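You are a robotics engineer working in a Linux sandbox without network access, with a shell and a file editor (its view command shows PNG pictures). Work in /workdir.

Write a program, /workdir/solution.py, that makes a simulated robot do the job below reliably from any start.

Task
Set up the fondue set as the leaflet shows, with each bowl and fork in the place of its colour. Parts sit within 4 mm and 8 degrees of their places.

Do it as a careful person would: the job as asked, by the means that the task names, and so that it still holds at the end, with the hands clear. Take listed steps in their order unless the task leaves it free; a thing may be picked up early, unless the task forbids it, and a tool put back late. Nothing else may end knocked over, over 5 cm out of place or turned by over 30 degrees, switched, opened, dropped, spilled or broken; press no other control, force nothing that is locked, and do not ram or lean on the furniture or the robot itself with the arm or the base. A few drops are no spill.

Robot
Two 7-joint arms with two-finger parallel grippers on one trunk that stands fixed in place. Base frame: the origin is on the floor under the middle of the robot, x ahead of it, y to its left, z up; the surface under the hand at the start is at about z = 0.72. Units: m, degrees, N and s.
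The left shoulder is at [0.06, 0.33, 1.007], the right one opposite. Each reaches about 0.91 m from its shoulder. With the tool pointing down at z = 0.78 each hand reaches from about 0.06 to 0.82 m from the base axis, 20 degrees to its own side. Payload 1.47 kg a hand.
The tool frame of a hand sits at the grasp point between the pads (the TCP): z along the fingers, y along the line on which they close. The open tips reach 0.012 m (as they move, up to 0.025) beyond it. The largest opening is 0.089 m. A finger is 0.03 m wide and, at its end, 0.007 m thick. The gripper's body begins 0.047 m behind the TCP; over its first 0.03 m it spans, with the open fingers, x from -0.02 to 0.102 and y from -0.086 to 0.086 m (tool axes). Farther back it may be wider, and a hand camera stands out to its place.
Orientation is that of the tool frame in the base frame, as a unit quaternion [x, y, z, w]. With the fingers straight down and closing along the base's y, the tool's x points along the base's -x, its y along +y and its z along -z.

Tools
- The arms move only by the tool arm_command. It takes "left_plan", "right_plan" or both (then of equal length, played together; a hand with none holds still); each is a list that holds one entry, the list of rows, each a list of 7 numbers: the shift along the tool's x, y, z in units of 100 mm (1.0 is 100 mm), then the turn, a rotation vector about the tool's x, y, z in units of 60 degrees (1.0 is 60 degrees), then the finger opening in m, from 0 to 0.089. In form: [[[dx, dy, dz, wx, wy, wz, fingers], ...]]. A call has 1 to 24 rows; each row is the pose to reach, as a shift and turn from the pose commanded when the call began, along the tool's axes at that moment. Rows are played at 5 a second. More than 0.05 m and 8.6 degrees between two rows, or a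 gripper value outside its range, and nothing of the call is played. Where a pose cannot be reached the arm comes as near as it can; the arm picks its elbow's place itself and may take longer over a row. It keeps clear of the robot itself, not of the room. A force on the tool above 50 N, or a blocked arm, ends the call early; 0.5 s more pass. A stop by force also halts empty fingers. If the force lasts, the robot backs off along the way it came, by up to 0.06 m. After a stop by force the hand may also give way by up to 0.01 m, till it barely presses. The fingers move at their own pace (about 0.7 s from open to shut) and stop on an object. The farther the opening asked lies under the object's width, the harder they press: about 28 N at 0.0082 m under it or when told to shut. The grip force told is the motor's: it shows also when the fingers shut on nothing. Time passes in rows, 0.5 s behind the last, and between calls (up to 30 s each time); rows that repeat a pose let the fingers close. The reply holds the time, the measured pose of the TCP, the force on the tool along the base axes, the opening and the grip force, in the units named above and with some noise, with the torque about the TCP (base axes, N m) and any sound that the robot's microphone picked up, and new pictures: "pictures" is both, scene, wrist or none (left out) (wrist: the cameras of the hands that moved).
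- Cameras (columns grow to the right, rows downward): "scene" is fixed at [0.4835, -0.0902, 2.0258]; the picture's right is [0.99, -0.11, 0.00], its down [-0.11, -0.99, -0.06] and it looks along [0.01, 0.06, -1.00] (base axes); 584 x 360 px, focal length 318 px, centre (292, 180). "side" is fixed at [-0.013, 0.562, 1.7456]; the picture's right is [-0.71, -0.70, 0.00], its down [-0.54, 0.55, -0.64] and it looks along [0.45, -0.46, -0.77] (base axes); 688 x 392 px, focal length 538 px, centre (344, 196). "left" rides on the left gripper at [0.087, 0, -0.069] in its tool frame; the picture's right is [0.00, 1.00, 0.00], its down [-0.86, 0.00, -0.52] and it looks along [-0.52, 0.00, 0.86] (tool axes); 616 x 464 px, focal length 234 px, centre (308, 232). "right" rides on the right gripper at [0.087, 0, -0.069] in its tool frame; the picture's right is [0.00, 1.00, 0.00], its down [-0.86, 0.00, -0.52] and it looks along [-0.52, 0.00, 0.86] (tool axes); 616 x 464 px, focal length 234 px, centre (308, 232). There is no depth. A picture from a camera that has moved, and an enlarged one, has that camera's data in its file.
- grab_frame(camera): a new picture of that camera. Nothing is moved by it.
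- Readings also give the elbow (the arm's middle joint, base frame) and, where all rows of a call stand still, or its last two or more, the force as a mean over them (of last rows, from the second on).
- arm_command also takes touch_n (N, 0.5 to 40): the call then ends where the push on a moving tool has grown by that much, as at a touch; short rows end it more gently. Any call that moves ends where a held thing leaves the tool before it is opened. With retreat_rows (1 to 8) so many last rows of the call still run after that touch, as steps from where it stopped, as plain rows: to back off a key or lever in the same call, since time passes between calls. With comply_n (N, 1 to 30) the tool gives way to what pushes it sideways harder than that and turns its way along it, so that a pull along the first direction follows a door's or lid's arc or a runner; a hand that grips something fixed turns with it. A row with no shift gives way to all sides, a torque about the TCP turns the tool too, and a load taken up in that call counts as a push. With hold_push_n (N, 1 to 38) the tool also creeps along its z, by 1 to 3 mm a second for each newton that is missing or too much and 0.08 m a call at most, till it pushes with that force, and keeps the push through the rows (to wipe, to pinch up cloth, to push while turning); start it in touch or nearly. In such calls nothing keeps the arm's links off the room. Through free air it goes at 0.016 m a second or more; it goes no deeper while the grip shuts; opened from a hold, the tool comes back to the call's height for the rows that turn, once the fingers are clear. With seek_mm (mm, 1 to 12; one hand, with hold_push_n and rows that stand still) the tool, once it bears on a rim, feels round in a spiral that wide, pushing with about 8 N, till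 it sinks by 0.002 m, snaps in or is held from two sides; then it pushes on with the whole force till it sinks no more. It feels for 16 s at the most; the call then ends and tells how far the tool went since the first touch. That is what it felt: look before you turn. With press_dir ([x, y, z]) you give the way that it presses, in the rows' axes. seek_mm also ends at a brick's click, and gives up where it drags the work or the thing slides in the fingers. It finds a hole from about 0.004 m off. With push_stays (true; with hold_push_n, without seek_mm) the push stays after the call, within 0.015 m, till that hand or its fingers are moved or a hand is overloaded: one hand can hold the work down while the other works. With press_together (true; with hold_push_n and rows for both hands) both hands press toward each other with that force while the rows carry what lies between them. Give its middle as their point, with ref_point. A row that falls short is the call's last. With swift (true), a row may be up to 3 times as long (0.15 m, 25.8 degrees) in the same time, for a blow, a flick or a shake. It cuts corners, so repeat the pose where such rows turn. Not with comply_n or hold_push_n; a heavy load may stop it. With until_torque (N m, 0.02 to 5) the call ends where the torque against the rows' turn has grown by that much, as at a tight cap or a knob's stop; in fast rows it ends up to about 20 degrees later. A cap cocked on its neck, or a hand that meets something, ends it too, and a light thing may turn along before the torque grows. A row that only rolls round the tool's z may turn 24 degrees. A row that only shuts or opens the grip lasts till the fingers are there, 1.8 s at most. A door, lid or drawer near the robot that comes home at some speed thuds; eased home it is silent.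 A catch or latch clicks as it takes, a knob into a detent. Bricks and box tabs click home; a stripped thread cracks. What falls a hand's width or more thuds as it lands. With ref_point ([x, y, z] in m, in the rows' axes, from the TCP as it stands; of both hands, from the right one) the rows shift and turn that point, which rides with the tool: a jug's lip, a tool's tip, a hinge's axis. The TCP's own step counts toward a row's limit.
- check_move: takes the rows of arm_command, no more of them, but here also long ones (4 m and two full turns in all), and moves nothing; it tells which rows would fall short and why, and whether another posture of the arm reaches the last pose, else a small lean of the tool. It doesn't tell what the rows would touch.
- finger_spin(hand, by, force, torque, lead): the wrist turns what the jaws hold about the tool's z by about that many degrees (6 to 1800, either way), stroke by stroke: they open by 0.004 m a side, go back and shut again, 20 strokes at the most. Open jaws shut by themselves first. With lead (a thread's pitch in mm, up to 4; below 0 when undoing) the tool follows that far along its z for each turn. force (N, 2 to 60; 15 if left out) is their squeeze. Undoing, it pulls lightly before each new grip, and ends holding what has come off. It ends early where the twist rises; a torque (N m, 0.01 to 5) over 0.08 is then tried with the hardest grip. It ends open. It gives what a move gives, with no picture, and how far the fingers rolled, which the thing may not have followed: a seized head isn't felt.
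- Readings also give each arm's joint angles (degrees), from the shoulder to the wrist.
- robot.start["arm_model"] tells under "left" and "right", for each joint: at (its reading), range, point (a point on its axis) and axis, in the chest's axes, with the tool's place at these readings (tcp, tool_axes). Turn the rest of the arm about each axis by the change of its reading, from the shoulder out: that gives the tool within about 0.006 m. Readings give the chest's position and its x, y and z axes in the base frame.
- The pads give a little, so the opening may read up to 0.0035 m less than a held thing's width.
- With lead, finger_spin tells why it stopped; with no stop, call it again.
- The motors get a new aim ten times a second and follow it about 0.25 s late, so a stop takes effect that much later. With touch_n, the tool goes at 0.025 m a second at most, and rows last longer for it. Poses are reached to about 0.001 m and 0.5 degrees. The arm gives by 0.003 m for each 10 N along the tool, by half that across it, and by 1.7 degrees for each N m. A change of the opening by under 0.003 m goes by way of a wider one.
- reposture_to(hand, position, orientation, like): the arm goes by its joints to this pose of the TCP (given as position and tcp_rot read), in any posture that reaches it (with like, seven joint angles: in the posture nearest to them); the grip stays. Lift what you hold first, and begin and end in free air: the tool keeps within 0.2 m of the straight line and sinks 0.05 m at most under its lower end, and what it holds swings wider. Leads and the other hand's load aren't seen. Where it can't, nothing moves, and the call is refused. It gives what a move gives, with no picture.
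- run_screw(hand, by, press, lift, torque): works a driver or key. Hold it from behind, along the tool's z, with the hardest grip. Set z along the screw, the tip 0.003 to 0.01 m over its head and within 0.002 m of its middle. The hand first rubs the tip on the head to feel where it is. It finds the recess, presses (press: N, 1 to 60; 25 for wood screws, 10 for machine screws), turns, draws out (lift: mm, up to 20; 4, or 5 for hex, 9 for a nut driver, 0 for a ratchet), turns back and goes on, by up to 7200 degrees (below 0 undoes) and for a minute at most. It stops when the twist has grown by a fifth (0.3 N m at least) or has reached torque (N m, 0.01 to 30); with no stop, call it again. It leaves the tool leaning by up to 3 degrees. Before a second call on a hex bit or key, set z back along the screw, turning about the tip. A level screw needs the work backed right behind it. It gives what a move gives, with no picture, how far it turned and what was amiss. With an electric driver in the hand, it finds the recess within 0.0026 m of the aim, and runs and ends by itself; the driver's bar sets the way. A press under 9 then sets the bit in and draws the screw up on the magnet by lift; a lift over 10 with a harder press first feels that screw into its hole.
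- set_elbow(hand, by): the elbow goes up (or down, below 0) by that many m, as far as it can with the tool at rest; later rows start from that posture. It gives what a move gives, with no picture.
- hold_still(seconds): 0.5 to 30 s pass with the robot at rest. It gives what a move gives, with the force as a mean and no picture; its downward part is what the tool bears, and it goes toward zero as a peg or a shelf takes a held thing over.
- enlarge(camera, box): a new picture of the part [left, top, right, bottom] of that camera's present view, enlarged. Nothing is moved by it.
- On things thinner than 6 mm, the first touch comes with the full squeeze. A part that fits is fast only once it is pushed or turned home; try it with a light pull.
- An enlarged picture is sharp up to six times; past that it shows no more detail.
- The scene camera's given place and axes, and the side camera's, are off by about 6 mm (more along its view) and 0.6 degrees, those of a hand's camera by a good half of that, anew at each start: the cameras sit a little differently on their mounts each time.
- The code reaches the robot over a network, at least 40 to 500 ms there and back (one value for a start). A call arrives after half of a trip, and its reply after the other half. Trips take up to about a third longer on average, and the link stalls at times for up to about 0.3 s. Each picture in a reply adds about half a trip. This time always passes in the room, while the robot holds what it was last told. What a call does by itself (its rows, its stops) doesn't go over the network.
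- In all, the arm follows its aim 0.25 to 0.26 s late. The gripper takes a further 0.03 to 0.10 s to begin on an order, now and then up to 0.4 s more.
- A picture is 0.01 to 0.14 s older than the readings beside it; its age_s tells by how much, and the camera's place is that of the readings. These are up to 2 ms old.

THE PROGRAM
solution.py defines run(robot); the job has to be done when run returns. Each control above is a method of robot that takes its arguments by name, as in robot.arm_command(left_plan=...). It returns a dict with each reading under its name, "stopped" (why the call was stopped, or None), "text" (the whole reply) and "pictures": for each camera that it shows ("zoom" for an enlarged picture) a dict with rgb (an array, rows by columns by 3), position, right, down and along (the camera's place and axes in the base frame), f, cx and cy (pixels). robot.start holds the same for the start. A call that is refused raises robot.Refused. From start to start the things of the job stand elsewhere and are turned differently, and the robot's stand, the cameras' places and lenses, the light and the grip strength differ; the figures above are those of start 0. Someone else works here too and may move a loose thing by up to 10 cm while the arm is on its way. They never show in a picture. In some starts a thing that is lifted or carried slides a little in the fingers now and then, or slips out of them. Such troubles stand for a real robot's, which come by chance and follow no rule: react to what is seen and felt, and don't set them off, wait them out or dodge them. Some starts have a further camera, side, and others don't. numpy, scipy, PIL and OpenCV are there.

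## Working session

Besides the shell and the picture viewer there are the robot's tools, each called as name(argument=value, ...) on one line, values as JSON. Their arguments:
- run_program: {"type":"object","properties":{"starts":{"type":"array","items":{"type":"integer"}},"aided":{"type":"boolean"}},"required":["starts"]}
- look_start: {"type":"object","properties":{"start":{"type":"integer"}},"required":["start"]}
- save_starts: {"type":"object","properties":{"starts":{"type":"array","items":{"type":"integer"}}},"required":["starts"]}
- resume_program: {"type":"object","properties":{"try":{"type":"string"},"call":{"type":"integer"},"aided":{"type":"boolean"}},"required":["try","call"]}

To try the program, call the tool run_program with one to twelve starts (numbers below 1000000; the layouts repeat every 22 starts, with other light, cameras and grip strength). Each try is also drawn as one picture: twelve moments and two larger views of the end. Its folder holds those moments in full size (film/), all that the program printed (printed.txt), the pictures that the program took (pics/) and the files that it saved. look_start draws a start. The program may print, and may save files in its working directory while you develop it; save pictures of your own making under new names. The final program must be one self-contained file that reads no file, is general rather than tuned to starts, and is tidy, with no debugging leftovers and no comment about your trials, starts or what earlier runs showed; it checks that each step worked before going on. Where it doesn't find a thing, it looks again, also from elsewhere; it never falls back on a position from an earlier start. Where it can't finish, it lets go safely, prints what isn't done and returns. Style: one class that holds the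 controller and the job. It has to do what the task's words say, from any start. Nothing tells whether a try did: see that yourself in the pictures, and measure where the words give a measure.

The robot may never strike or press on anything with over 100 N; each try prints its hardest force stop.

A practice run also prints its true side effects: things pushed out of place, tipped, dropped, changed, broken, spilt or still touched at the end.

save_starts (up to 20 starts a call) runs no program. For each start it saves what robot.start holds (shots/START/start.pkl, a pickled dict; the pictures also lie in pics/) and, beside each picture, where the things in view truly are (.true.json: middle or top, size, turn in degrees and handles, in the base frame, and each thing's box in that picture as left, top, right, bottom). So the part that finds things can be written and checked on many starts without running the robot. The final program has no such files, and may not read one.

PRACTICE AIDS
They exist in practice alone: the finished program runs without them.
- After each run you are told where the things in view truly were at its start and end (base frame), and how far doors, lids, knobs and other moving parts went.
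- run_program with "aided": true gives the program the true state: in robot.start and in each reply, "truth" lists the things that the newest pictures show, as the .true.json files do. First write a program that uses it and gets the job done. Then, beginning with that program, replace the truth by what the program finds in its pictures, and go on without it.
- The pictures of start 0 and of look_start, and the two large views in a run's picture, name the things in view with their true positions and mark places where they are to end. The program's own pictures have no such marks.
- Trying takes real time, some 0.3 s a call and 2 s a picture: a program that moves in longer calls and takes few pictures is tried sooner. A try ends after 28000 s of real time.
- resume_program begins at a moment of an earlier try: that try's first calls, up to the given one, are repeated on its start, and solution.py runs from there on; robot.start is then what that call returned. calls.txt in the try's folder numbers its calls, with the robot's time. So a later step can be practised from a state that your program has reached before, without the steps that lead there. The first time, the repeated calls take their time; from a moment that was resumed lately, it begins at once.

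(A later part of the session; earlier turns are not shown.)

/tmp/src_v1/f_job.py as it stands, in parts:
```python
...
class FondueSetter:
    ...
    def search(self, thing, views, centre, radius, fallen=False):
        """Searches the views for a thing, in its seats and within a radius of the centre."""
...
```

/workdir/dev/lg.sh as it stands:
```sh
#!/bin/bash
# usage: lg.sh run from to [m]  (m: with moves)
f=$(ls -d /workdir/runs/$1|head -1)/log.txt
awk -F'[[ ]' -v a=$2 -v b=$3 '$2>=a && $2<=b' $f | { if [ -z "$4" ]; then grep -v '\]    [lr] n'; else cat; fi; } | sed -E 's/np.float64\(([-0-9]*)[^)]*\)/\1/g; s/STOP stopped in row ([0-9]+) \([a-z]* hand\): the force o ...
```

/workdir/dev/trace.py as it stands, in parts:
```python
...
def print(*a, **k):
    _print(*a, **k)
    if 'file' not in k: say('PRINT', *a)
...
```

run_program(starts=[90,93,94,95,97,98,99,100,102,103,105,106], aided=true)

```text
start 90: the program ran to its end; ended at 854 s after 361 calls; force stops 0; side effects: none; picture: runs/018_start90/film.png
truly, at the start (base frame, m): fondue board middle [0.543, -0.071, 0.779], turned -175.0 degrees; stand leg middle [0.415, 0.195, 0.768], turned -90.0 degrees; stand leg middle [0.47, 0.195, 0.768], turned -90.0 degrees; stand leg middle [0.525, 0.195, 0.768], turned -90.0 degrees; candle cup middle [0.336, -0.456, 0.732], turned -179.0 degrees; tea light middle [0.463, -0.606, 0.728], turned 92.0 degrees; pot ring middle [0.597, -0.278, 0.744], turned -90.0 degrees; fondue pot middle [0.455, -0.31, 0.758], turned 0.0 degrees; fondue lid middle [0.624, -0.477, 0.75], turned -127.0 degrees; red dip bowl middle [0.409, 0.284, 0.749], turned 88.0 degrees; red fondue fork middle [0.64, 0.245, 0.824], turned -90.0 degrees; yellow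 dip bowl middle [0.579, 0.402, 0.741], turned -24.0 degrees; yellow fondue fork middle [0.64, 0.345, 0.824], turned -90.0 degrees; green dip bowl middle [0.477, 0.375, 0.749], turned -178.0 degrees; green fondue fork middle [0.64, 0.195, 0.824], turned -90.0 degrees; blue dip bowl middle [0.671, 0.103, 0.741], turned -55.0 degrees
truly, at the end (base frame, m): fondue board middle [0.544, -0.071, 0.779], turned -175.0 degrees; stand leg middle [0.499, -0.031, 0.77], turned -85.0 degrees; stand leg middle [0.546, -0.098, 0.77], turned -85.0 degrees; stand leg middle [0.581, -0.025, 0.77], turned -84.0 degrees; candle cup middle [0.541, -0.051, 0.744], turned -174.0 degrees; tea light middle [0.54, -0.05, 0.756], turned 85.0 degrees; pot ring middle [0.542, -0.051, 0.804], turned -55.0 degrees; fondue pot middle [0.54, -0.02, 0.831], turned -176.0 degrees; fondue lid middle [0.542, -0.05, 0.875], turned -129.0 degrees; red dip bowl middle [0.649, 0.0, 0.753], turned 106.0 degrees; red fondue fork middle [0.622, -0.15, 0.83], turned -176.0 degrees; yellow dip bowl middle [0.657, -0.083, 0.753], turned -21.0 degrees; yellow fondue fork middle [0.575, -0.153, 0.83], turned -176.0 degrees; green dip bowl middle [0.434, -0.103, 0.753], turned -174.0 degrees; green fondue fork middle [0.526, -0.158, 0.83], turned -175.0 degrees; blue dip bowl middle [0.426, -0.018, 0.753], turned -120.0 degrees
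The fondue set is set up.

start 93: the program ran to its end; ended at 838 s after 364 calls; force stops 0; side effects: none; picture: runs/018_start93/film.png
truly, at the start (base frame, m): fondue board middle [0.586, -0.036, 0.779], turned 85.0 degrees; stand leg middle [0.396, 0.187, 0.768], turned -92.0 degrees; stand leg middle [0.451, 0.185, 0.768], turned -92.0 degrees; stand leg middle [0.506, 0.183, 0.768], turned -92.0 degrees; candle cup middle [0.328, -0.519, 0.732], turned 111.0 degrees; tea light middle [0.485, -0.438, 0.736], turned -90.0 degrees; pot ring middle [0.597, -0.278, 0.744], turned -90.0 degrees; fondue pot middle [0.368, -0.3, 0.755], turned 0.0 degrees; fondue lid middle [0.638, -0.484, 0.749], turned 179.0 degrees; red dip bowl middle [0.775, 0.291, 0.741], turned 1.0 degrees; red fondue fork middle [0.623, 0.229, 0.824], turned -92.0 degrees; yellow dip bowl middle [0.566, 0.249, 0.749], turned 26.0 degrees; yellow fondue fork middle [0.627, 0.329, 0.824], turned -92.0 degrees; green dip bowl middle [0.494, 0.409, 0.741], turned 140.0 degrees; green fondue fork middle [0.621, 0.179, 0.824], turned -92.0 degrees; blue dip bowl middle [0.351, 0.255, 0.745], turned -2.0 degrees
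truly, at the end (base frame, m): fondue board middle [0.586, -0.037, 0.779], turned 85.0 degrees; stand leg middle [0.633, 0.001, 0.77], turned -95.0 degrees; stand leg middle [0.626, -0.081, 0.77], turned -95.0 degrees; stand leg middle [0.558, -0.034, 0.77], turned -84.0 degrees; candle cup middle [0.605, -0.039, 0.744], turned 109.0 degrees; tea light middle [0.605, -0.039, 0.756], turned -90.0 degrees; pot ring middle [0.606, -0.039, 0.804], turned -34.0 degrees; fondue pot middle [0.638, -0.041, 0.831], turned 88.0 degrees; fondue lid middle [0.606, -0.041, 0.875], turned -175.0 degrees; red dip bowl middle [0.638, -0.154, 0.753], turned -1.0 degrees; red fondue fork middle [0.495, -0.102, 0.83], turned -95.0 degrees; yellow dip bowl middle [0.554, -0.147, 0.753], turned 31.0 degrees; yellow fondue fork middle [0.498, -0.054, 0.83], turned -96.0 degrees; green dip bowl middle [0.573, 0.076, 0.753], turned 156.0 degrees; green fondue fork middle [0.502, -0.006, 0.83], turned -94.0 degrees; blue dip bowl middle [0.657, 0.07, 0.753], turned -95.0 degrees
The fondue set is set up.

start 94: the program ran to its end; ended at 825 s after 359 calls; force stops 0; side effects: none; picture: runs/018_start94/film.png
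truly, at the start (base frame, m): fondue board middle [0.508, -0.033, 0.779], turned -172.0 degrees; stand leg middle [0.419, 0.179, 0.768], turned -95.0 degrees; stand leg middle [0.474, 0.174, 0.768], turned -95.0 degrees; stand leg middle [0.529, 0.169, 0.768], turned -95.0 degrees; candle cup middle [0.588, -0.543, 0.732], turned 8.0 degrees; tea light middle [0.768, -0.318, 0.728], turned -162.0 degrees; pot ring middle [0.597, -0.278, 0.744], turned -90.0 degrees; fondue pot middle [0.394, -0.302, 0.758], turned -27.0 degrees; fondue lid middle [0.597, -0.406, 0.757], turned -90.0 degrees; red dip bowl middle [0.409, 0.318, 0.749], turned -81.0 degrees; red fondue fork middle [0.648, 0.208, 0.824], turned -95.0 degrees; yellow dip bowl middle [0.558, 0.237, 0.749], turned 129.0 degrees; yellow fondue fork middle [0.657, 0.307, 0.824], turned -95.0 degrees; green dip bowl middle [0.592, 0.328, 0.749], turned -172.0 degrees; green fondue fork middle [0.643, 0.158, 0.824], turned -95.0 degrees; blue dip bowl middle [0.336, 0.176, 0.741], turned 136.0 degrees
truly, at the end (base frame, m): fondue board middle [0.508, -0.033, 0.779], turned -172.0 degrees; stand leg middle [0.462, 0.005, 0.77], turned -92.0 degrees; stand leg middle [0.543, 0.016, 0.77], turned -92.0 degrees; stand leg middle [0.512, -0.06, 0.77], turned -92.0 degrees; candle cup middle [0.506, -0.012, 0.744], turned 6.0 degrees; tea light middle [0.506, -0.012, 0.756], turned -162.0 degrees; pot ring middle [0.506, -0.012, 0.804], turned -52.0 degrees; fondue pot middle [0.502, 0.018, 0.831], turned -175.0 degrees; fondue lid middle [0.506, -0.013, 0.875], turned -92.0 degrees; red dip bowl middle [0.611, 0.045, 0.753], turned -80.0 degrees; red fondue fork middle [0.591, -0.107, 0.83], turned -172.0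 degrees; yellow dip bowl middle [0.622, -0.039, 0.753], turned 135.0 degrees; yellow fondue fork middle [0.544, -0.113, 0.83], turned -173.0 degrees; green dip bowl middle [0.4, -0.069, 0.753], turned 126.0 degrees; green fondue fork middle [0.496, -0.12, 0.83], turned -167.0 degrees; blue dip bowl middle [0.389, 0.015, 0.753], turned 136.0 degrees
The fondue set is set up.

start 95: the program ran to its end; ended at 807 s after 348 calls; force stops 0; side effects: none; picture: runs/018_start95/film.png
truly, at the start (base frame, m): fondue board middle [0.623, -0.027, 0.779], turned -179.0 degrees; stand leg middle [0.515, 0.195, 0.768], turned -90.0 degrees; stand leg middle [0.57, 0.195, 0.768], turned -90.0 degrees; stand leg middle [0.625, 0.195, 0.768], turned -90.0 degrees; candle cup middle [0.443, -0.259, 0.732], turned -134.0 degrees; tea light middle [0.439, -0.354, 0.728], turned 109.0 degrees; pot ring middle [0.711, -0.287, 0.744], turned -94.0 degrees; fondue pot middle [0.567, -0.309, 0.758], turned -4.0 degrees; fondue lid middle [0.704, -0.494, 0.749], turned -38.0 degrees; red dip bowl middle [0.744, 0.432, 0.741], turned -74.0 degrees; red fondue fork middle [0.74, 0.245, 0.824], turned -90.0 degrees; yellow dip bowl middle [0.434, 0.278, 0.741], turned -47.0 degrees; yellow fondue fork middle [0.74, 0.345, 0.824], turned -90.0 degrees; green dip bowl middle [0.845, 0.356, 0.741], turned -37.0 degrees; green fondue fork middle [0.74, 0.195, 0.824], turned -90.0 degrees; blue dip bowl middle [0.528, 0.416, 0.741], turned 140.0 degrees
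truly, at the end (base frame, m): fondue board middle [0.623, -0.027, 0.779], turned -179.0 degrees; stand leg middle [0.623, -0.054, 0.77], turned -89.0 degrees; stand leg middle [0.581, 0.016, 0.77], turned -89.0 degrees; stand leg middle [0.663, 0.018, 0.77], turned -80.0 degrees; candle cup middle [0.622, -0.007, 0.744], turned -129.0 degrees; tea light middle [0.621, -0.007, 0.756], turned 110.0 degrees; pot ring middle [0.622, -0.007, 0.804], turned -59.0 degrees; fondue pot middle [0.618, 0.024, 0.831], turned -174.0 degrees; fondue lid middle [0.622, -0.008, 0.875], turned -6.0 degrees; red dip bowl middle [0.733, 0.037, 0.753], turned -34.0 degrees; red fondue fork middle [0.696, -0.11, 0.83], turned -177.0 degrees; yellow dip bowl middle [0.735, -0.046, 0.753], turned -22.0 degrees; yellow fondue fork middle [0.648, -0.111, 0.83], turned -179.0 degrees; green dip bowl middle [0.511, -0.05, 0.753], turned -147.0 degrees; green fondue fork middle [0.6, -0.112, 0.83], turned -178.0 degrees; blue dip bowl middle [0.509, 0.033, 0.753], turned 138.0 degrees
The fondue set is set up.

start 97: the program ran to its end; ended at 548 s after 204 calls; force stops 0; side effects: none; picture: runs/018_start97/film.png
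truly, at the start (base frame, m): fondue board middle [0.479, -0.025, 0.779], turned 11.0 degrees; stand leg middle [0.415, 0.195, 0.768], turned -90.0 degrees; stand leg middle [0.47, 0.195, 0.768], turned -90.0 degrees; stand leg middle [0.525, 0.195, 0.768], turned -90.0 degrees; candle cup middle [0.535, -0.403, 0.74], turned 129.0 degrees; tea light middle [0.47, -0.542, 0.728], turned -76.0 degrees; pot ring middle [0.613, -0.294, 0.744], turned -90.0 degrees; fondue pot middle [0.339, -0.278, 0.75], turned 0.0 degrees; fondue lid middle [0.666, -0.463, 0.754], turned -138.0 degrees; red dip bowl middle [0.348, 0.175, 0.741], turned 37.0 degrees; red fondue fork middle [0.64, 0.245, 0.824], turned -90.0 degrees; yellow dip bowl middle [0.472, 0.251, 0.749], turned 167.0 degrees; yellow fondue fork middle [0.64, 0.345, 0.824], turned -90.0 degrees; green dip bowl middle [0.582, 0.281, 0.749], turned -119.0 degrees; green fondue fork middle [0.64, 0.195, 0.824], turned -90.0 degrees; blue dip bowl middle [0.84, 0.307, 0.741], turned -129.0 degrees
truly, at the end (base frame, m): fondue board middle [0.479, -0.027, 0.779], turned 11.0 degrees; stand leg middle [0.527, -0.062, 0.77], turned -91.0 degrees; stand leg middle [0.447, -0.077, 0.77], turned -89.0 degrees; stand leg middle [0.474, 0.0, 0.77], turned -79.0 degrees; candle cup middle [0.483, -0.046, 0.744], turned 134.0 degrees; tea light middle [0.483, -0.045, 0.756], turned -70.0 degrees; pot ring middle [0.483, -0.046, 0.804], turned -109.0 degrees; fondue pot middle [0.339, -0.278, 0.75], turned 0.0 degrees; fondue lid middle [0.666, -0.463, 0.754], turned -138.0 degrees; red dip bowl middle [0.348, 0.175, 0.741], turned 37.0 degrees; red fondue fork middle [0.64, 0.245, 0.824], turned -90.0 degrees;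 yellow dip bowl middle [0.472, 0.251, 0.749], turned 167.0 degrees; yellow fondue fork middle [0.64, 0.345, 0.824], turned -90.0 degrees; green dip bowl middle [0.582, 0.281, 0.749], turned -119.0 degrees; green fondue fork middle [0.64, 0.195, 0.824], turned -90.0 degrees; blue dip bowl middle [0.926, 0.286, 0.741], turned -127.0 degrees
Setback: the blue bowl is not where it was.
Setback: no hand can bring the blue bowl to its place.
Setback: no hand can bring the blue bowl to its place.
Setback: no hand can bring the blue bowl to its place.
Setback: no hand can bring the blue bowl to its place.
Stopped: the blue bowl could not be set in its place.
Not done: blue bowl, green bowl, yellow bowl, red bowl, blue fork, green fork, yellow fork, red fork, pot, lid.

start 98: the program ran to its end; ended at 1091 s after 386 calls; force stops 0; side effects: none; picture: runs/018_start98/film.png
truly, at the start (base frame, m): fondue board middle [0.604, -0.023, 0.779], turned -99.0 degrees; stand leg middle [0.536, 0.234, 0.768], turned -90.0 degrees; stand leg middle [0.591, 0.234, 0.768], turned -90.0 degrees; stand leg middle [0.646, 0.234, 0.768], turned -90.0 degrees; candle cup middle [0.39, -0.501, 0.732], turned -96.0 degrees; tea light middle [0.611, -0.546, 0.728], turned 166.0 degrees; pot ring middle [0.647, -0.278, 0.744], turned -90.0 degrees; fondue pot middle [0.404, -0.352, 0.749], turned -94.0 degrees; fondue lid middle [0.499, -0.521, 0.741], turned 0.0 degrees; red dip bowl middle [0.64, 0.394, 0.749], turned 3.0 degrees; red fondue fork middle [0.761, 0.284, 0.824], turned -90.0 degrees; yellow dip bowl middle [0.421, 0.338, 0.741], turned 68.0 degrees; yellow fondue fork middle [0.761, 0.384, 0.824], turned -90.0 degrees; green dip bowl middle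 [0.39, 0.066, 0.741], turned -60.0 degrees; green fondue fork middle [0.761, 0.234, 0.824], turned -90.0 degrees; blue dip bowl middle [0.629, 0.3, 0.749], turned 33.0 degrees
truly, at the end (base frame, m): fondue board middle [0.603, -0.023, 0.779], turned -99.0 degrees; stand leg middle [0.629, -0.027, 0.77], turned -129.0 degrees; stand leg middle [0.566, 0.024, 0.77], turned -90.0 degrees; stand leg middle [0.554, -0.057, 0.77], turned -89.0 degrees; candle cup middle [0.582, -0.02, 0.744], turned -99.0 degrees; tea light middle [0.582, -0.021, 0.756], turned 169.0 degrees; pot ring middle [0.583, -0.02, 0.804], turned -98.0 degrees; fondue pot middle [0.553, -0.014, 0.831], turned -99.0 degrees; fondue lid middle [0.584, -0.02, 0.875], turned 0.0 degrees; red dip bowl middle [0.559, 0.096, 0.753], turned 8.0 degrees; red fondue fork middle [0.697, 0.035, 0.83], turned -98.0 degrees; yellow dip bowl middle [0.642, 0.085, 0.753], turned 69.0 degrees; yellow fondue fork middle [0.69, -0.013, 0.83], turned -99.0 degrees; green dip bowl middle [0.606, -0.138, 0.753], turned -54.0 degrees; green fondue fork middle [0.682, -0.06, 0.83], turned -100.0 degrees; blue dip bowl middle [0.524, -0.124, 0.753], turned 32.0 degrees
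Setback: the green bowl is not where it was.
The fondue set is set up.

start 99: the program ran to its end; ended at 934 s after 396 calls; force stops 0; side effects: none; picture: runs/018_start99/film.png
truly, at the start (base frame, m): fondue board middle [0.553, -0.03, 0.779], turned -91.0 degrees; stand leg middle [0.415, 0.195, 0.768], turned -90.0 degrees; stand leg middle [0.47, 0.195, 0.768], turned -90.0 degrees; stand leg middle [0.525, 0.195, 0.768], turned -90.0 degrees; candle cup middle [0.333, -0.293, 0.732], turned 131.0 degrees; tea light middle [0.327, -0.392, 0.728], turned 29.0 degrees; pot ring middle [0.597, -0.278, 0.744], turned -90.0 degrees; fondue pot middle [0.455, -0.31, 0.758], turned 0.0 degrees; fondue lid middle [0.597, -0.497, 0.746], turned 150.0 degrees; red dip bowl middle [0.853, 0.358, 0.741], turned -76.0 degrees; red fondue fork middle [0.64, 0.245, 0.824], turned -90.0 degrees; yellow dip bowl middle [0.761, 0.349, 0.741], turned 166.0 degrees; yellow fondue fork middle [0.64, 0.345, 0.824], turned -90.0 degrees; green dip bowl middle [0.328, 0.196, 0.741], turned -16.0 degrees; green fondue fork middle [0.64, 0.195, 0.824], turned -90.0 degrees; blue dip bowl middle [0.456, 0.407, 0.741], turned -79.0 degrees
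truly, at the end (base frame, m): fondue board middle [0.553, -0.03, 0.779], turned -91.0 degrees; stand leg middle [0.509, -0.069, 0.77], turned -90.0 degrees; stand leg middle [0.51, 0.012, 0.77], turned -91.0 degrees; stand leg middle [0.58, -0.03, 0.77], turned -71.0 degrees; candle cup middle [0.534, -0.029, 0.744], turned 130.0 degrees; tea light middle [0.534, -0.029, 0.756], turned 28.0 degrees; pot ring middle [0.533, -0.029, 0.804], turned -90.0 degrees; fondue pot middle [0.502, -0.028, 0.831], turned -90.0 degrees; fondue lid middle [0.534, -0.029, 0.875], turned 150.0 degrees; red dip bowl middle [0.493, 0.084, 0.753], turned -155.0 degrees; red fondue fork middle [0.64, 0.042, 0.83], turned -91.0 degrees; yellow dip bowl middle [0.576, 0.082, 0.753], turned 168.0 degrees; yellow fondue fork middle [0.639, -0.007, 0.83], turned -91.0 degrees; green dip bowl middle [0.573, -0.142, 0.753], turned -23.0 degrees; green fondue fork middle [0.638, -0.054, 0.83], turned -92.0 degrees; blue dip bowl middle [0.49, -0.141, 0.753], turned -101.0 degrees
Setback: the blue bowl slipped out of the fingers.
The fondue set is set up.

start 100: the program ran to its end; ended at 819 s after 348 calls; force stops 0; side effects: none; picture: runs/018_start100/film.png
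truly, at the start (base frame, m): fondue board middle [0.492, -0.031, 0.779], turned -87.0 degrees; stand leg middle [0.415, 0.195, 0.768], turned -90.0 degrees; stand leg middle [0.47, 0.195, 0.768], turned -90.0 degrees; stand leg middle [0.525, 0.195, 0.768], turned -90.0 degrees; candle cup middle [0.5, -0.527, 0.732], turned -90.0 degrees; tea light middle [0.706, -0.277, 0.728], turned -9.0 degrees; pot ring middle [0.597, -0.278, 0.744], turned -90.0 degrees; fondue pot middle [0.425, -0.342, 0.758], turned 44.0 degrees; fondue lid middle [0.636, -0.474, 0.75], turned 25.0 degrees; red dip bowl middle [0.327, 0.128, 0.741], turned 111.0 degrees; red fondue fork middle [0.64, 0.245, 0.824], turned -90.0 degrees; yellow dip bowl middle [0.804, 0.256, 0.741], turned 162.0 degrees; yellow fondue fork middle [0.64, 0.345, 0.824], turned -90.0 degrees; green dip bowl middle [0.542, 0.403, 0.745], turned 93.0 degrees; green fondue fork middle [0.64, 0.195, 0.824], turned -90.0 degrees; blue dip bowl middle [0.555, 0.296, 0.749], turned -52.0 degrees
truly, at the end (base frame, m): fondue board middle [0.492, -0.031, 0.779], turned -87.0 degrees; stand leg middle [0.451, -0.075, 0.77], turned -87.0 degrees; stand leg middle [0.446, 0.007, 0.77], turned -88.0 degrees; stand leg middle [0.519, -0.03, 0.77], turned -116.0 degrees; candle cup middle [0.472, -0.032, 0.744], turned -88.0 degrees; tea light middle [0.473, -0.032, 0.756], turned -9.0 degrees; pot ring middle [0.473, -0.032, 0.804], turned -86.0 degrees; fondue pot middle [0.441, -0.035, 0.831], turned -84.0 degrees; fondue lid middle [0.473, -0.031, 0.875], turned 23.0 degrees; red dip bowl middle [0.424, 0.077, 0.753], turned 115.0 degrees; red fondue fork middle [0.573, 0.046, 0.83], turned -88.0 degrees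; yellow dip bowl middle [0.507, 0.081, 0.753], turned -175.0 degrees; yellow fondue fork middle [0.576, -0.003, 0.83], turned -87.0 degrees; green dip bowl middle [0.52, -0.142, 0.753], turned 56.0 degrees; green fondue fork middle [0.578, -0.051, 0.83], turned -110.0 degrees; blue dip bowl middle [0.436, -0.147, 0.753], turned -43.0 degrees
The fondue set is set up.

start 102: the program ran to its end; ended at 849 s after 375 calls; force stops 0; side effects: none; picture: runs/018_start102/film.png
truly, at the start (base frame, m): fondue board middle [0.513, -0.004, 0.779], turned -174.0 degrees; stand leg middle [0.419, 0.201, 0.768], turned -90.0 degrees; stand leg middle [0.474, 0.202, 0.768], turned -90.0 degrees; stand leg middle [0.529, 0.202, 0.768], turned -90.0 degrees; candle cup middle [0.318, -0.487, 0.732], turned 85.0 degrees; tea light middle [0.424, -0.539, 0.728], turned 145.0 degrees; pot ring middle [0.603, -0.254, 0.744], turned -87.0 degrees; fondue pot middle [0.445, -0.285, 0.758], turned 162.0 degrees; fondue lid middle [0.63, -0.411, 0.757], turned 55.0 degrees; red dip bowl middle [0.774, 0.294, 0.741], turned -43.0 degrees; red fondue fork middle [0.644, 0.252, 0.824], turned -90.0 degrees; yellow dip bowl middle [0.559, 0.288, 0.749], turned 156.0 degrees; yellow fondue fork middle [0.644, 0.352, 0.824], turned -90.0 degrees; green dip bowl middle [0.335, 0.172, 0.741], turned -176.0 degrees; green fondue fork middle [0.644, 0.202, 0.824], turned -90.0 degrees; blue dip bowl middle [0.443, 0.298, 0.749], turned 23.0 degrees
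truly, at the end (base frame, m): fondue board middle [0.513, -0.004, 0.779], turned -174.0 degrees; stand leg middle [0.468, 0.035, 0.77], turned -96.0 degrees; stand leg middle [0.516, -0.031, 0.77], turned -94.0 degrees; stand leg middle [0.549, 0.043, 0.77], turned -86.0 degrees; candle cup middle [0.512, 0.015, 0.744], turned 80.0 degrees; tea light middle [0.512, 0.015, 0.756], turned 138.0 degrees; pot ring middle [0.511, 0.016, 0.804], turned -54.0 degrees; fondue pot middle [0.508, 0.046, 0.831], turned -173.0 degrees; fondue lid middle [0.512, 0.015, 0.875], turned 66.0 degrees; red dip bowl middle [0.617, 0.069, 0.753], turned -37.0 degrees; red fondue fork middle [0.594, -0.081, 0.83], turned -157.0 degrees; yellow dip bowl middle [0.627, -0.015, 0.753], turned 149.0 degrees; yellow fondue fork middle [0.546, -0.087, 0.83], turned -174.0 degrees; green dip bowl middle [0.404, -0.037, 0.753], turned -179.0 degrees; green fondue fork middle [0.498, -0.092, 0.83], turned -175.0 degrees; blue dip bowl middle [0.395, 0.046, 0.753], turned -21.0 degrees
Setback: the lid slipped out of the fingers.
The fondue set is set up.

start 103: the program ran to its end; ended at 852 s after 365 calls; force stops 0; side effects: none; picture: runs/018_start103/film.png
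truly, at the start (base frame, m): fondue board middle [0.525, -0.067, 0.779], turned 3.0 degrees; stand leg middle [0.395, 0.208, 0.768], turned -86.0 degrees; stand leg middle [0.45, 0.211, 0.768], turned -86.0 degrees; stand leg middle [0.505, 0.215, 0.768], turned -86.0 degrees; candle cup middle [0.329, -0.461, 0.732], turned -87.0 degrees; tea light middle [0.317, -0.364, 0.728], turned 75.0 degrees; pot ring middle [0.596, -0.285, 0.744], turned -77.0 degrees; fondue pot middle [0.465, -0.348, 0.758], turned 13.0 degrees; fondue lid middle [0.626, -0.47, 0.752], turned 98.0 degrees; red dip bowl middle [0.798, 0.352, 0.741], turned 51.0 degrees; red fondue fork middle [0.616, 0.272, 0.824], turned -86.0 degrees; yellow dip bowl middle [0.369, 0.1, 0.741], turned -18.0 degrees; yellow fondue fork middle [0.61, 0.372, 0.824], turned -86.0 degrees; green dip bowl middle [0.544, 0.312, 0.749], turned -109.0 degrees; green fondue fork middle [0.619, 0.222, 0.824], turned -86.0 degrees; blue dip bowl middle [0.392, 0.368, 0.749], turned 13.0 degrees
truly, at the end (base frame, m): fondue board middle [0.525, -0.067, 0.779], turned 3.0 degrees; stand leg middle [0.486, -0.112, 0.77], turned -88.0 degrees; stand leg middle [0.568, -0.108, 0.77], turned -87.0 degrees; stand leg middle [0.524, -0.04, 0.77], turned -87.0 degrees; candle cup middle [0.526, -0.086, 0.744], turned -84.0 degrees; tea light middle [0.525, -0.087, 0.756], turned 81.0 degrees; pot ring middle [0.527, -0.087, 0.804], turned -117.0 degrees; fondue pot middle [0.528, -0.118, 0.831], turned 1.0 degrees; fondue lid middle [0.528, -0.088, 0.875], turned 104.0 degrees; red dip bowl middle [0.417, -0.135, 0.753], turned 57.0 degrees; red fondue fork middle [0.449, 0.015, 0.83], turned 3.0 degrees; yellow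 dip bowl middle [0.412, -0.051, 0.753], turned 5.0 degrees; yellow fondue fork middle [0.497, 0.017, 0.83], turned -11.0 degrees; green dip bowl middle [0.636, -0.04, 0.753], turned -74.0 degrees; green fondue fork middle [0.545, 0.02, 0.83], turned 3.0 degrees; blue dip bowl middle [0.64, -0.124, 0.753], turned 47.0 degrees
The fondue set is set up.

start 105: the program ran to its end; ended at 734 s after 282 calls; force stops 0; side effects: none; picture: runs/018_start105/film.png
truly, at the start (base frame, m): fondue board middle [0.623, -0.014, 0.779], turned -94.0 degrees; stand leg middle [0.515, 0.195, 0.768], turned -90.0 degrees; stand leg middle [0.57, 0.195, 0.768], turned -90.0 degrees; stand leg middle [0.625, 0.195, 0.768], turned -90.0 degrees; candle cup middle [0.451, -0.055, 0.732], turned 60.0 degrees; tea light middle [0.87, -0.335, 0.728], turned 2.0 degrees; pot ring middle [0.667, -0.297, 0.744], turned -82.0 degrees; fondue pot middle [0.511, -0.453, 0.758], turned -54.0 degrees; fondue lid middle [0.76, -0.48, 0.749], turned 84.0 degrees; red dip bowl middle [0.595, 0.418, 0.741], turned 75.0 degrees; red fondue fork middle [0.74, 0.245, 0.824], turned -90.0 degrees; yellow dip bowl middle [0.426, 0.13, 0.741], turned -87.0 degrees; yellow fondue fork middle [0.74, 0.345, 0.824], turned -90.0 degrees; green dip bowl middle [0.618, 0.286, 0.749], turned -143.0 degrees; green fondue fork middle [0.74, 0.195, 0.824], turned -90.0 degrees; blue dip bowl middle [0.842, 0.38, 0.741], turned 66.0 degrees
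truly, at the end (base frame, m): fondue board middle [0.622, -0.016, 0.779], turned -94.0 degrees; stand leg middle [0.515, 0.195, 0.768], turned -90.0 degrees; stand leg middle [0.57, 0.195, 0.768], turned -90.0 degrees; stand leg middle [0.625, 0.195, 0.768], turned -90.0 degrees; candle cup middle [0.601, -0.015, 0.744], turned 59.0 degrees; tea light middle [0.61, -0.045, 0.76], turned -26.0 degrees; pot ring middle [0.667, -0.297, 0.744], turned -82.0 degrees; fondue pot middle [0.511, -0.453, 0.758], turned -54.0 degrees; fondue lid middle [0.76, -0.48, 0.749], turned 84.0 degrees; red dip bowl middle [0.595, 0.418, 0.741], turned 75.0 degrees; red fondue fork middle [0.74, 0.245, 0.824], turned -90.0 degrees; yellow dip bowl middle [0.426, 0.13, 0.741], turned -87.0 degrees; yellow fondue fork middle [0.74, 0.345, 0.824], turned -90.0 degrees; green dip bowl middle [0.618, 0.286, 0.749], turned -143.0 degrees; green fondue fork middle [0.74, 0.195, 0.824], turned -90.0 degrees; blue dip bowl middle [0.842, 0.38, 0.741], turned 66.0 degrees
Setback: the tea light does not go where it should.
Setback: the tea light does not go where it should.
Setback: the tea light does not go where it should.
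Setback: the right hand found no way.
Setback: the right hand found no way.
Setback: the right hand found no way.
Setback: the right hand found no way.
Stopped: the tea light could not be set in its place.
Not done: tea light, leg, leg, leg, ring, blue bowl, green bowl, yellow bowl, red bowl, blue fork, green fork, yellow fork, red fork, pot, lid.

start 106: the program ran to its end; ended at 869 s after 378 calls; force stops 0; side effects: none; picture: runs/018_start106/film.png
truly, at the start (base frame, m): fondue board middle [0.504, 0.025, 0.779], turned -82.0 degrees; stand leg middle [0.365, 0.245, 0.768], turned -90.0 degrees; stand leg middle [0.42, 0.245, 0.768], turned -90.0 degrees; stand leg middle [0.475, 0.245, 0.768], turned -90.0 degrees; candle cup middle [0.296, -0.401, 0.732], turned 70.0 degrees; tea light middle [0.38, -0.487, 0.728], turned 36.0 degrees; pot ring middle [0.576, -0.245, 0.744], turned -91.0 degrees; fondue pot middle [0.32, -0.244, 0.75], turned 63.0 degrees; fondue lid middle [0.616, -0.424, 0.753], turned 103.0 degrees; red dip bowl middle [0.387, 0.449, 0.745], turned -73.0 degrees; red fondue fork middle [0.59, 0.295, 0.824], turned -90.0 degrees; yellow dip bowl middle [0.328, 0.037, 0.741], turned -74.0 degrees; yellow fondue fork middle [0.59, 0.395, 0.824], turned -90.0 degrees; green dip bowl middle [0.476, 0.463, 0.741], turned -77.0 degrees; green fondue fork middle [0.59, 0.245, 0.824], turned -90.0 degrees; blue dip bowl middle [0.771, 0.43, 0.741], turned -147.0 degrees
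truly, at the end (base frame, m): fondue board middle [0.504, 0.025, 0.779], turned -82.0 degrees; stand leg middle [0.455, 0.059, 0.77], turned -92.0 degrees; stand leg middle [0.467, -0.022, 0.77], turned -92.0 degrees; stand leg middle [0.531, 0.029, 0.77], turned -91.0 degrees; candle cup middle [0.484, 0.022, 0.744], turned 56.0 degrees; tea light middle [0.483, 0.023, 0.756], turned 43.0 degrees; pot ring middle [0.485, 0.022, 0.804], turned -81.0 degrees; fondue pot middle [0.455, 0.015, 0.831], turned -78.0 degrees; fondue lid middle [0.486, 0.021, 0.875], turned 102.0 degrees; red dip bowl middle [0.427, 0.128, 0.753], turned -75.0 degrees; red fondue fork middle [0.578, 0.109, 0.83], turned -79.0 degrees; yellow dip bowl middle [0.509, 0.138, 0.753], turned -103.0 degrees; yellow fondue fork middle [0.585, 0.061, 0.83], turned -82.0 degrees; green dip bowl middle [0.542, -0.083, 0.753], turned -132.0 degrees; green fondue fork middle [0.591, 0.013, 0.83], turned -71.0 degrees; blue dip bowl middle [0.459, -0.095, 0.753], turned -153.0 degrees
Setback: the blue bowl is not where it was.
The fondue set is set up.
```

```bash
cd /workdir; n=$(grep -n "PLAN tea" runs/018_start105/log.txt | head -1 | cut -d: -f2 | cut -d' ' -f1 | tr -d '['); echo $n; W=170 dev/lg.sh 018_start105 $n $((n+75)) m | cut -c1-150
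```

```text
65
65 cup OK 0.90 moved [0.9 -0.1 0.3] [.604 -.012 .744] tilt 0.0 | err [0.8 0.1 0.3] t 0
65 seat cup board True
65 DONE cup
65 PLAN tea light right lean 30 width 38 cost 1.44 to ('cup', (0, 0, 16), 90)
66 l n21 at [.329 .549 1.1182] [30.3 -0.1 -0.1] miss [-0.1 -0.6 -1.8] 0.3 w 58.7 F [0.0, -0.1, -0.3] el 174 
67 set_elbow 0.024 None el 131 -> 45 tool moved 0.3
68 r n23 at [.844 -.377 .813] [-26.7 35.1 -0.1] miss [-1.4 0.4 -2.9] 0.2 w 52.2 F [0.1, 0.1, -0.3] el 38 
70 r n4 at [0.867 -.335 .798] [-27.2 35.4 -0.1] miss [-1.5 -2. 1.6] 0.4 w 52.2 F [0.5, -0.2, 0.4] el 29 
71 tea light OK 0.78 moved [-1. 0.3 0.2] [.870 -.334 .728] tilt 0.1 | err [0.7 0.4 0.1] t 0
72 r n4 T4 at [.871 -.333 .776] [-25.5 30. 0.2] miss [2. 0.9 1.1] 0.2 w 52.2 F [1.2, -0.4, -0.6] el 15 
73 r n3 T4 at [0.87 -.334 .758] [-25.5 30. 0.2] miss [0.1 -0.3 0.5] 0.2 w 52.2 F [0.2, 0.1, -0.4] el 18 
74 r n3 at [.870 -.334 .758] [-25.6 30. 0.3] miss [0.1 0.4 -0.1] 0.1 w 37.7 F [-0.6, 0.8, 0.4] el 15 
75 r n6 T20 at [.871 -.334 .802] [-25.6 30. 0.3] miss [1.6 -0.5 -0.2] 0.0 w 37.7 F [-0.6, 1.3, 0.0] el 15 
76 r n24 at [.621 -.088 .828] [-30.5 29.8 -0.3] miss [0.4 1.6 -1.1] 0.6 w 37.7 F [-0.2, -0.3, -0.3] el 59 
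77 r n8 at [.604 -.012 .820] [-30.2 30.2 0.4] miss [0.1 0.4 1.4] 0.6 w 37.7 F [0.1, 0.4, -0.4] el 57 
78 tea light OK 0.78 moved [0.1 -0.3 3.2] [.605 -.012 .793] tilt 0.2 | err [0.6 0.2 3.6] t 0
78 board OK 0.72 moved [-0.4 -0.1 0.] [.623 -.014 0.779] tilt 0.0 | err [0.5 -0.2 -0.] t 0
79 r n4 T4 at [.603 -.013 .797] [-30.7 30.3 0.3] miss [-0.1 -0.7 1.2] 0.2 w 37.7 F [0.2, -0.4, -0.1] el 58 
80 r n13 T4 at [.603 -.012 .786] [-30.7 30.2 0.4] miss [0.1 0.4 10.4] 0.1 w 37.7 F [-0.3, 0.3, 1.5] el 62 TOUCH r9
81 r n7 SEEK at [.601 -.014 .786] [-30.3 30.3 1.3] miss [-2.2 -2.1 0.1] 1.2 w 37.7 F [-0.2, 0.2, 1.6] el 62 STOP stopped in row 7 (right hand): it san
82 r n7 T4 at [.601 -.014 .786] [-30.4 30.3 1.3] miss [0.3 -0.5 10.5] 0.1 w 37.7 F [0.4, -0.3, 0.3] el 65 TOUCH r3
83 r n7 SEEK at [.601 -0.011 .786] [-29.7 30.5 0.7] miss [0.1 3.7 -0.1] 0.7 w 37.7 F [-0.1, 0.1, -0.7] el 63 STOP stopped in row 7 (right hand): it sa
84 r n7 T4 at [.602 -.010 .786] [-29.7 30.5 0.7] miss [0.5 0.1 10.4] 0.0 w 37.7 F [-1.2, -0.2, 0.5] el 60 TOUCH r3
85 r n4 T20 at [.602 -.010 .813] [-29.8 30.5 0.8] miss [0.3 0.1 -2.] 0.1 w 37.7 F [0.8, -0.7, -1.4] el 58 
85 set_in False left 31.0
86 tea light OK 0.82 moved [0.2 -0.3 1.] [.604 -.011 .787] tilt 0.5 | err [0.6 -0.2 3.9] t 0
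86 board OK 0.71 moved [-0. -0. -0.] [.623 -.014 0.779] tilt 0.0 | err [0.5 -0.3 -0.] t 0
87 r n3 T4 at [.603 -0.012 .795] [-30.7 30.4 0.8] miss [-0. 0.4 0.1] 0.4 w 37.7 F [-0.4, 0.0, -0.6] el 62 
88 r n12 T4 at [0.604 -.012 .786] [-31. 30.2 0.8] miss [0.8 -0.1 11.4] 0.2 w 37.7 F [-0.6, -0.4, 0.8] el 62 TOUCH r9
89 r n7 SEEK at [.601 -.015 .786] [-30.8 30.2 2.] miss [-2.6 -2.7 0.1] 1.3 w 37.7 F [0.4, 0.8, 0.8] el 65 STOP stopped in row 7 (right hand): it sank 
90 r n7 T4 at [.601 -.015 .786] [-30.9 30.4 2.] miss [0.5 -0.3 11.6] 0.2 w 37.7 F [0.0, 0.9, 0.4] el 63 TOUCH r3
91 r n7 SEEK at [.600 -.012 .785] [-26.7 30.1 0.7] miss [-1.5 3. -0.6] 3.8 w 37.7 F [1.2, -1.3, 2.3] el 60 
92 r n7 T4 at [.600 -.012 .785] [-26.7 30. 0.5] miss [0.3 0.2 10.9] 0.3 w 37.7 F [2.0, -1.0, 0.0] el 60 TOUCH r3
93 r n4 T20 at [0.6 -.012 .813] [-26.7 30. 0.6] miss [-0.7 0.2 -1.3] 0.1 w 37.7 F [0.1, 0.2, -1.0] el 57 
93 set_in False left 31.7
93 PRINT Setback: the tea light does not go where it should.
94 r n12 at [.496 .020 1.0136] [-15.5 30.4 -0.3] miss [-0.3 -0.8 -1.1] 0.5 w 37.7 F [-0.2, 0.4, 0.3] el 11 
96 r n24 at [.565 -.102 1.0153] [53.3 29.9 -0.1] miss [-0.6 0. 0.9] 0.2 w 37.7 F [-0.4, -0.5, -0.9] el 6 
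97 r n10 at [.587 -.139 1.0146] [74.2 30.5 -0.1] miss [0.2 0.7 -0.1] 0.5 w 37.7 F [-0.5, 0.3, 0.4] el 36 
98 board OK 0.84 moved [-0.2 -0.4 0.] [.623 -.014 0.779] tilt 0.0 | err [0.3 0.3 0.] t 0
98 PLAN tea light right lean 30 width 38 cost 0.48 to ('cup', (0, 0, 16), 200)
99 r n12 at [.602 -0.016 .815] [78.9 29.9 1.4] miss [-1.8 -1.2 0.7] 0.4 w 37.7 F [-0.6, 0.0, 0.3] el 80 
100 tea light OK 0.76 moved [0.3 0.4 0.1] [.602 -.013 .789] tilt 0.4 | err [0.5 1.2 3.9] t 1
100 board OK 0.78 moved [-0.3 0.1 0.] [.623 -.014 0.779] tilt 0.0 | err [0.1 0.4 0.] t 0
101 r n3 T4 at [.603 -.015 .796] [79. 30.4 1.1] miss [-0.3 -0.5 0.9] 0.2 w 37.7 F [-0.2, -0.4, -0.3] el 79 
102 r n12 T4 at [.604 -.014 .786] [79. 30.4 1.1] miss [0.6 0.9 11.4] 0.2 w 37.7 F [0.1, -1.0, -0.8] el 76 TOUCH r6
103 r n7 SEEK at [.602 -.016 .785] [80.2 31.7 0.5] miss [-1.8 -2.3 -0.3] 1.7 w 37.7 F [0.6, 0.7, 1.2] el 70 STOP stopped in row 7 (right hand): it san
104 r n7 T4 at [.603 -.016 .785] [80.2 31.7 0.5] miss [1.1 -0. 11.1] 0.0 w 37.7 F [0.0, -0.1, 0.8] el 72 TOUCH r3
105 r n7 SEEK at [.602 -.012 0.786] [80.7 30.7 1.2] miss [-0.9 4. 0.2] 1.4 w 37.7 F [0.4, -0.3, 0.0] el 67 STOP stopped in row 7 (right hand): it sank
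106 r n7 T4 at [.603 -.012 .786] [80.7 30.7 1.2] miss [0.5 -0. 11.4] 0.0 w 37.7 F [0.4, -1.3, 0.3] el 67 TOUCH r3
107 r n4 T20 at [.602 -.013 .814] [80.7 30.7 1.3] miss [-0.2 -0.8 -0.2] 0.1 w 37.7 F [0.3, 0.3, -0.2] el 65 
107 set_in False left 32.8
108 tea light OK 0.81 moved [0.2 0.8 2.2] [.603 -.009 0.791] tilt 4.4 | err [0.5 2.1 6.] t 0
108 board OK 0.76 moved [-0. 0.1 0.] [.623 -.014 0.779] tilt 0.0 | err [0.1 0.5 0.] t 0
109 r n6 at [.603 -0.014 .812] [79.1 26.6 0.4] miss [0. 0.4 -0.] 0.2 w 37.7 F [-0.4, -0.7, 0.4] el 72 
110 tea light OK 0.75 moved [-0.2 -0.3 -0.3] [.603 -.012 .788] tilt 0.4 | err [0.6 2.3 5.7] t 4
110 board OK 0.78 moved [-0.2 0. 0.] [.622 -.014 0.779] tilt 0.0 | err [-0.2 0.5 0.] t 0
111 r n3 T4 at [.603 -.014 0.793] [79. 26. 0.7] miss [0.5 -0.3 -1.] 0.4 w 37.7 F [-0.2, 0.4, -0.9] el 74 
112 r n12 T4 at [.603 -.014 .792] [79. 26.1 0.6] miss [0.5 -0.3 19.7] 0.4 w 37.7 F [-0.6, 0.0, 0.3] el 73 TOUCH r4
113 r n7 SEEK at [0.604 -.012 0.787] [79. 26.5 0.8] miss [0.1 1.8 -5.7] 0.5 w 37.7 F [-0.3, 0.8, 0.9] el 71 STOP stopped in row 7 (right hand): it san
114 r n9 T4 at [.604 -.012 .786] [78.8 26.5 0.7] miss [0.5 -0.4 13.9] 0.2 w 37.7 F [0.1, -0.4, 0.7] el 71 TOUCH r3
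115 r n7 SEEK at [.600 -.014 .785] [82.4 27.4 -0.3] miss [-4.2 -1.9 -1.2] 3.4 w 37.7 F [3.4, 0.1, 2.3] el 60 
116 r n8 T4 at [0.6 -.014 .785] [82.5 27.4 -0.3] miss [-0.3 0.4 12.7] 0.1 w 37.7 F [1.7, -0.7, 0.7] el 60 TOUCH r4
117 r n4 T20 at [.599 -.016 .812] [82.2 27.3 0.1] miss [-0.9 -2. -0.3] 0.4 w 37.7 F [-0.1, 0.0, -0.1] el 63 
117 set_in False left 32.7
117 PRINT Setback: the tea light does not go where it should.
118 r n24 at [.502 .018 1.] [-8.3 29.8 0.3] miss [-1.6 0.5 0.9] 0.3 w 37.7 F [-0.1, 0.0, 0.2] el 181 
119 r n4 at [.496 .021 1.0148] [-15.7 30.1 -0.1] miss [0.2 0.2 0.1] 0.1 w 37.7 F [0.2, 0.9, -0.6] el 192 
121 set_elbow 0.074 None el 192 -> 47 tool moved 0.3
122 r n24 at [.568 -.107 1.0148] [56.2 30. 0.1] miss [-0.2 0.8 0.1] 0.1 w 37.7 F [0.1, -0.2, -0.4] el 170 
123 r n8 at [.586 -.139 1.0131] [74. 29.7 -0.2] miss [-0.6 1.1 -1.6] 0.5 w 37.7 F [0.9, -0.5, -0.1] el 207 
124 board OK 0.84 moved [-0.3 -0.4 0.] [.622 -.014 0.779] tilt 0.0 | err [0.6 0.1 0.] t 0
124 PLAN tea light right lean 26 width 38 cost 0.74 to ('cup', (0, 0, 16), 230)
125 set_elbow 0.083 None el 206 -> 63 tool moved 0.8
126 r n13 at [.603 -.013 .815] [109. 26.4 0.5] miss [0.2 1.1 2.1] 0.2 w 37.7 F [0.2, 0.7, -0.1] el 124 
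127 tea light OK 0.76 moved [-0.1 -0.1 -0.5] [.603 -.012 .790] tilt 0.2 | err [-0.8 1.8 5.9] t 1
127 board OK 0.75 moved [-0.4 -0.1 0.] [.622 -0.015 0.779] tilt 0.0 | err [0.2 0. 0.] t 0
128 r n4 T4 at [.602 -.015 0.794] [108.9 26.8 0.9] miss [-0.8 -1.2 -0.4] 0.4 w 37.7 F [0.2, 0.2, -0.7] el 131 
129 r n12 T4 at [.602 -.015 .793] [108.9 26.8 0.9] miss [-0.4 -1. 20.1] 0.4 w 37.7 F [-0.2, 0.7, -0.3] el 133 TOUCH r3
130 r n7 SEEK at [.604 -.012 .785] [109.2 26.6 1.3] miss [1.4 2.9 -7.6] 0.7 w 37.7 F [0.0, -0.1, 1.7] el 127 STOP stopped in row 7 (right hand): it sa
131 r n8 T4 at [.604 -.012 .785] [109.3 26.6 1.3] miss [-0.1 0.3 12.5] 0.1 w 37.7 F [-0.1, -0.6, 1.1] el 127 TOUCH r3
132 r n7 SEEK at [0.604 -.013 .785] [110.1 27.2 0.9] miss [-0.1 -1.3 -0.1] 1.0 w 37.7 F [-0.2, 0.8, 1.0] el 137 STOP stopped in row 7 (right hand): it
133 r n8 T4 at [.603 -.013 .785] [110.1 27.3 0.9] miss [-0.1 -0.1 12.4] 0.2 w 37.7 F [0.0, 1.2, 0.8] el 135 TOUCH r3
134 r n4 T20 at [0.604 -.014 .813] [110.1 27.3 0.9] miss [0.1 -0.3 0.1] 0.0 w 37.7 F [0.8, 0.0, 0.3] el 134 
134 set_in False left 33.1
135 tea light OK 0.76 moved [-0.2 0.7 1.3] [0.603 -.011 .790] tilt 2.7 | err [-1. 3.3 6.2] t 0
135 board OK 0.73 moved [-0.1 0.2 0.] [.622 -.014 0.779] tilt 0.0 | err [0.1 0.2 0.] t 0
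136 r n4 T4 at [.603 -.014 .793] [109.7 24.8 -0.5] miss [0.3 0.3 -0.] 0.3 w 37.7 F [0.8, -0.7, -0.3] el 135 
137 r n12 T4 at [.603 -.013 .791] [109.5 24.9 -0.4] miss [0.4 1.3 19.6] 0.1 w 37.7 F [-0.7, 0.8, -0.1] el 140 TOUCH r3
138 r n7 SEEK at [.602 -.013 .786] [109.3 25.1 -0.2] miss [-0.6 -0.1 -5.3] 0.3 w 37.7 F [-0.6, 0.5, 0.0] el 137 STOP stopped in row 7 (right hand): it
139 r n9 T4 at [.602 -.013 .786] [109.3 25.1 -0.2] miss [0.3 0.3 14.3] 0.0 w 37.7 F [0.7, -0.4, -0.5] el 139 TOUCH r3
140 r n7 SEEK at [0.6 -.011 .785] [112.5 24.8 -0.4] miss [-2.9 1.8 -0.6] 3.2 w 37.7 F [-0.2, -2.6, 4.8] el 145 
```

```bash
cd /workdir; python - <<'EOF'
import re,glob
for d in sorted(glob.glob('runs/018_*')+glob.glob('runs/016_*')):
    L=open(d+'/log.txt').read().split('\n'); by=None; out={}
    for l in L:
        m=re.search(r'accept board OK.* yaw (\S+) \|.*yaw (\S+)',l)
        if m: by=float(m[2])
        m=re.search(r'accept (\w+) fork OK.*\] tilt \S+ yaw (\S+) \|.*yaw (\S+)',l)
        if m: out.setdefault(m[1],[]).append((float(m[2]),float(m[3])))
        m=re.search(r'PLAN (\w+) fork (\w+) lean (\S+)',l)
        if m: out.setdefault(m[1],[]).append(f'L{m[3]}')
        if 'SEEK' in l and out and 'fork' in cur: out[cur.split()[0]].append('SEEK')
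        m=re.search(r'PLAN (.*?) (left|right)',l)
        if m: cur=m[1]
    w=lambda a:(a+90)%180-90
    print(d[5:],' | '.join(' '.join(e if isinstance(e,str) else f'{w(e[1]-e[0]):.0f}' for e in v[1:]) for k,v in out.items() if k!='blue'))
EOF
```

```text
016_start0 L-0 0 -0 -0 -0 | L-0 0 -0 -0 -0 | L-0 0 1 1 1
016_start1 L30 0 0 -0 -0 | L30 0 1 1 1 | L-40 0 0 -0 -0
016_start13 L-40 -0 -1 -0 -0 | L30 0 1 1 1 | L30 0 3 3 3
016_start16 L20 0 -0 -2 -2 | L20 0 1 SEEK 6 6 | L30 0 -1 -2 -2
016_start19  |  | 
016_start24 L20 0 0 0 0 | L20 0 SEEK -1 -1 | L30 0 0 0 0
016_start27 L-0 0 -0 SEEK 7 7 | L-0 0 0 -16 -16 | L10 0 1 2 2
016_start29 L20 0 0 SEEK 1 1 | L30 0 -0 -0 0 | L30 0 1 SEEK 1 1
016_start3 L-40 0 0 -0 -0 | L30 0 1 1 1 | L30 0 -0 -1 -1
016_start33 L20 0 -0 -0 -0 | L10 0 -0 -0 -0 | L10 0 -0 SEEK 4 4
016_start43 L10 0 0 1 1 | L10 0 0 -0 0 | L-0 0 -0 SEEK -0 0
016_start8 L20 0 0 0 | L10 0 0 1 | L20 0 -0 -0 -0 -0
018_start100 L10 0 -0 -23 -23 | L10 0 -1 -0 -0 | L-0 0 -1 SEEK -1 -1
018_start102 L-0 -0 -0 -1 -1 | L10 -0 0 0 0 | L20 -0 17 SEEK 17 17
018_start103 L-0 0 0 0 0 | L-0 0 -14 SEEK -14 -14 | L-0 0 0 SEEK 0 0
018_start105  |  | 
018_start106 L10 0 -0 SEEK 11 11 | L-0 0 -0 SEEK -0 -0 | L-0 -0 -0 SEEK 3 3
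018_start90 L20 0 0 0 0 | L20 0 0 -1 -1 | L30 0 -0 -1 -1
018_start93 L-0 0 1 1 1 | L-0 0 -1 -1 -1 | L10 0 -0 -0 -0
018_start94 L10 0 0 SEEK 5 5 | L10 0 SEEK -1 -1 | L20 0 0 0 0
018_start95 L20 -0 1 1 1 | L30 -0 -0 -0 -0 | L30 0 2 2 2
018_start97  |  | 
018_start98 L30 -0 -0 -1 -1 | L20 -0 0 0 0 | L20 -0 -0 1 1
018_start99 L20 0 -1 -1 -1 | L10 0 1 -0 -0 | L10 0 0 -0 -0
```

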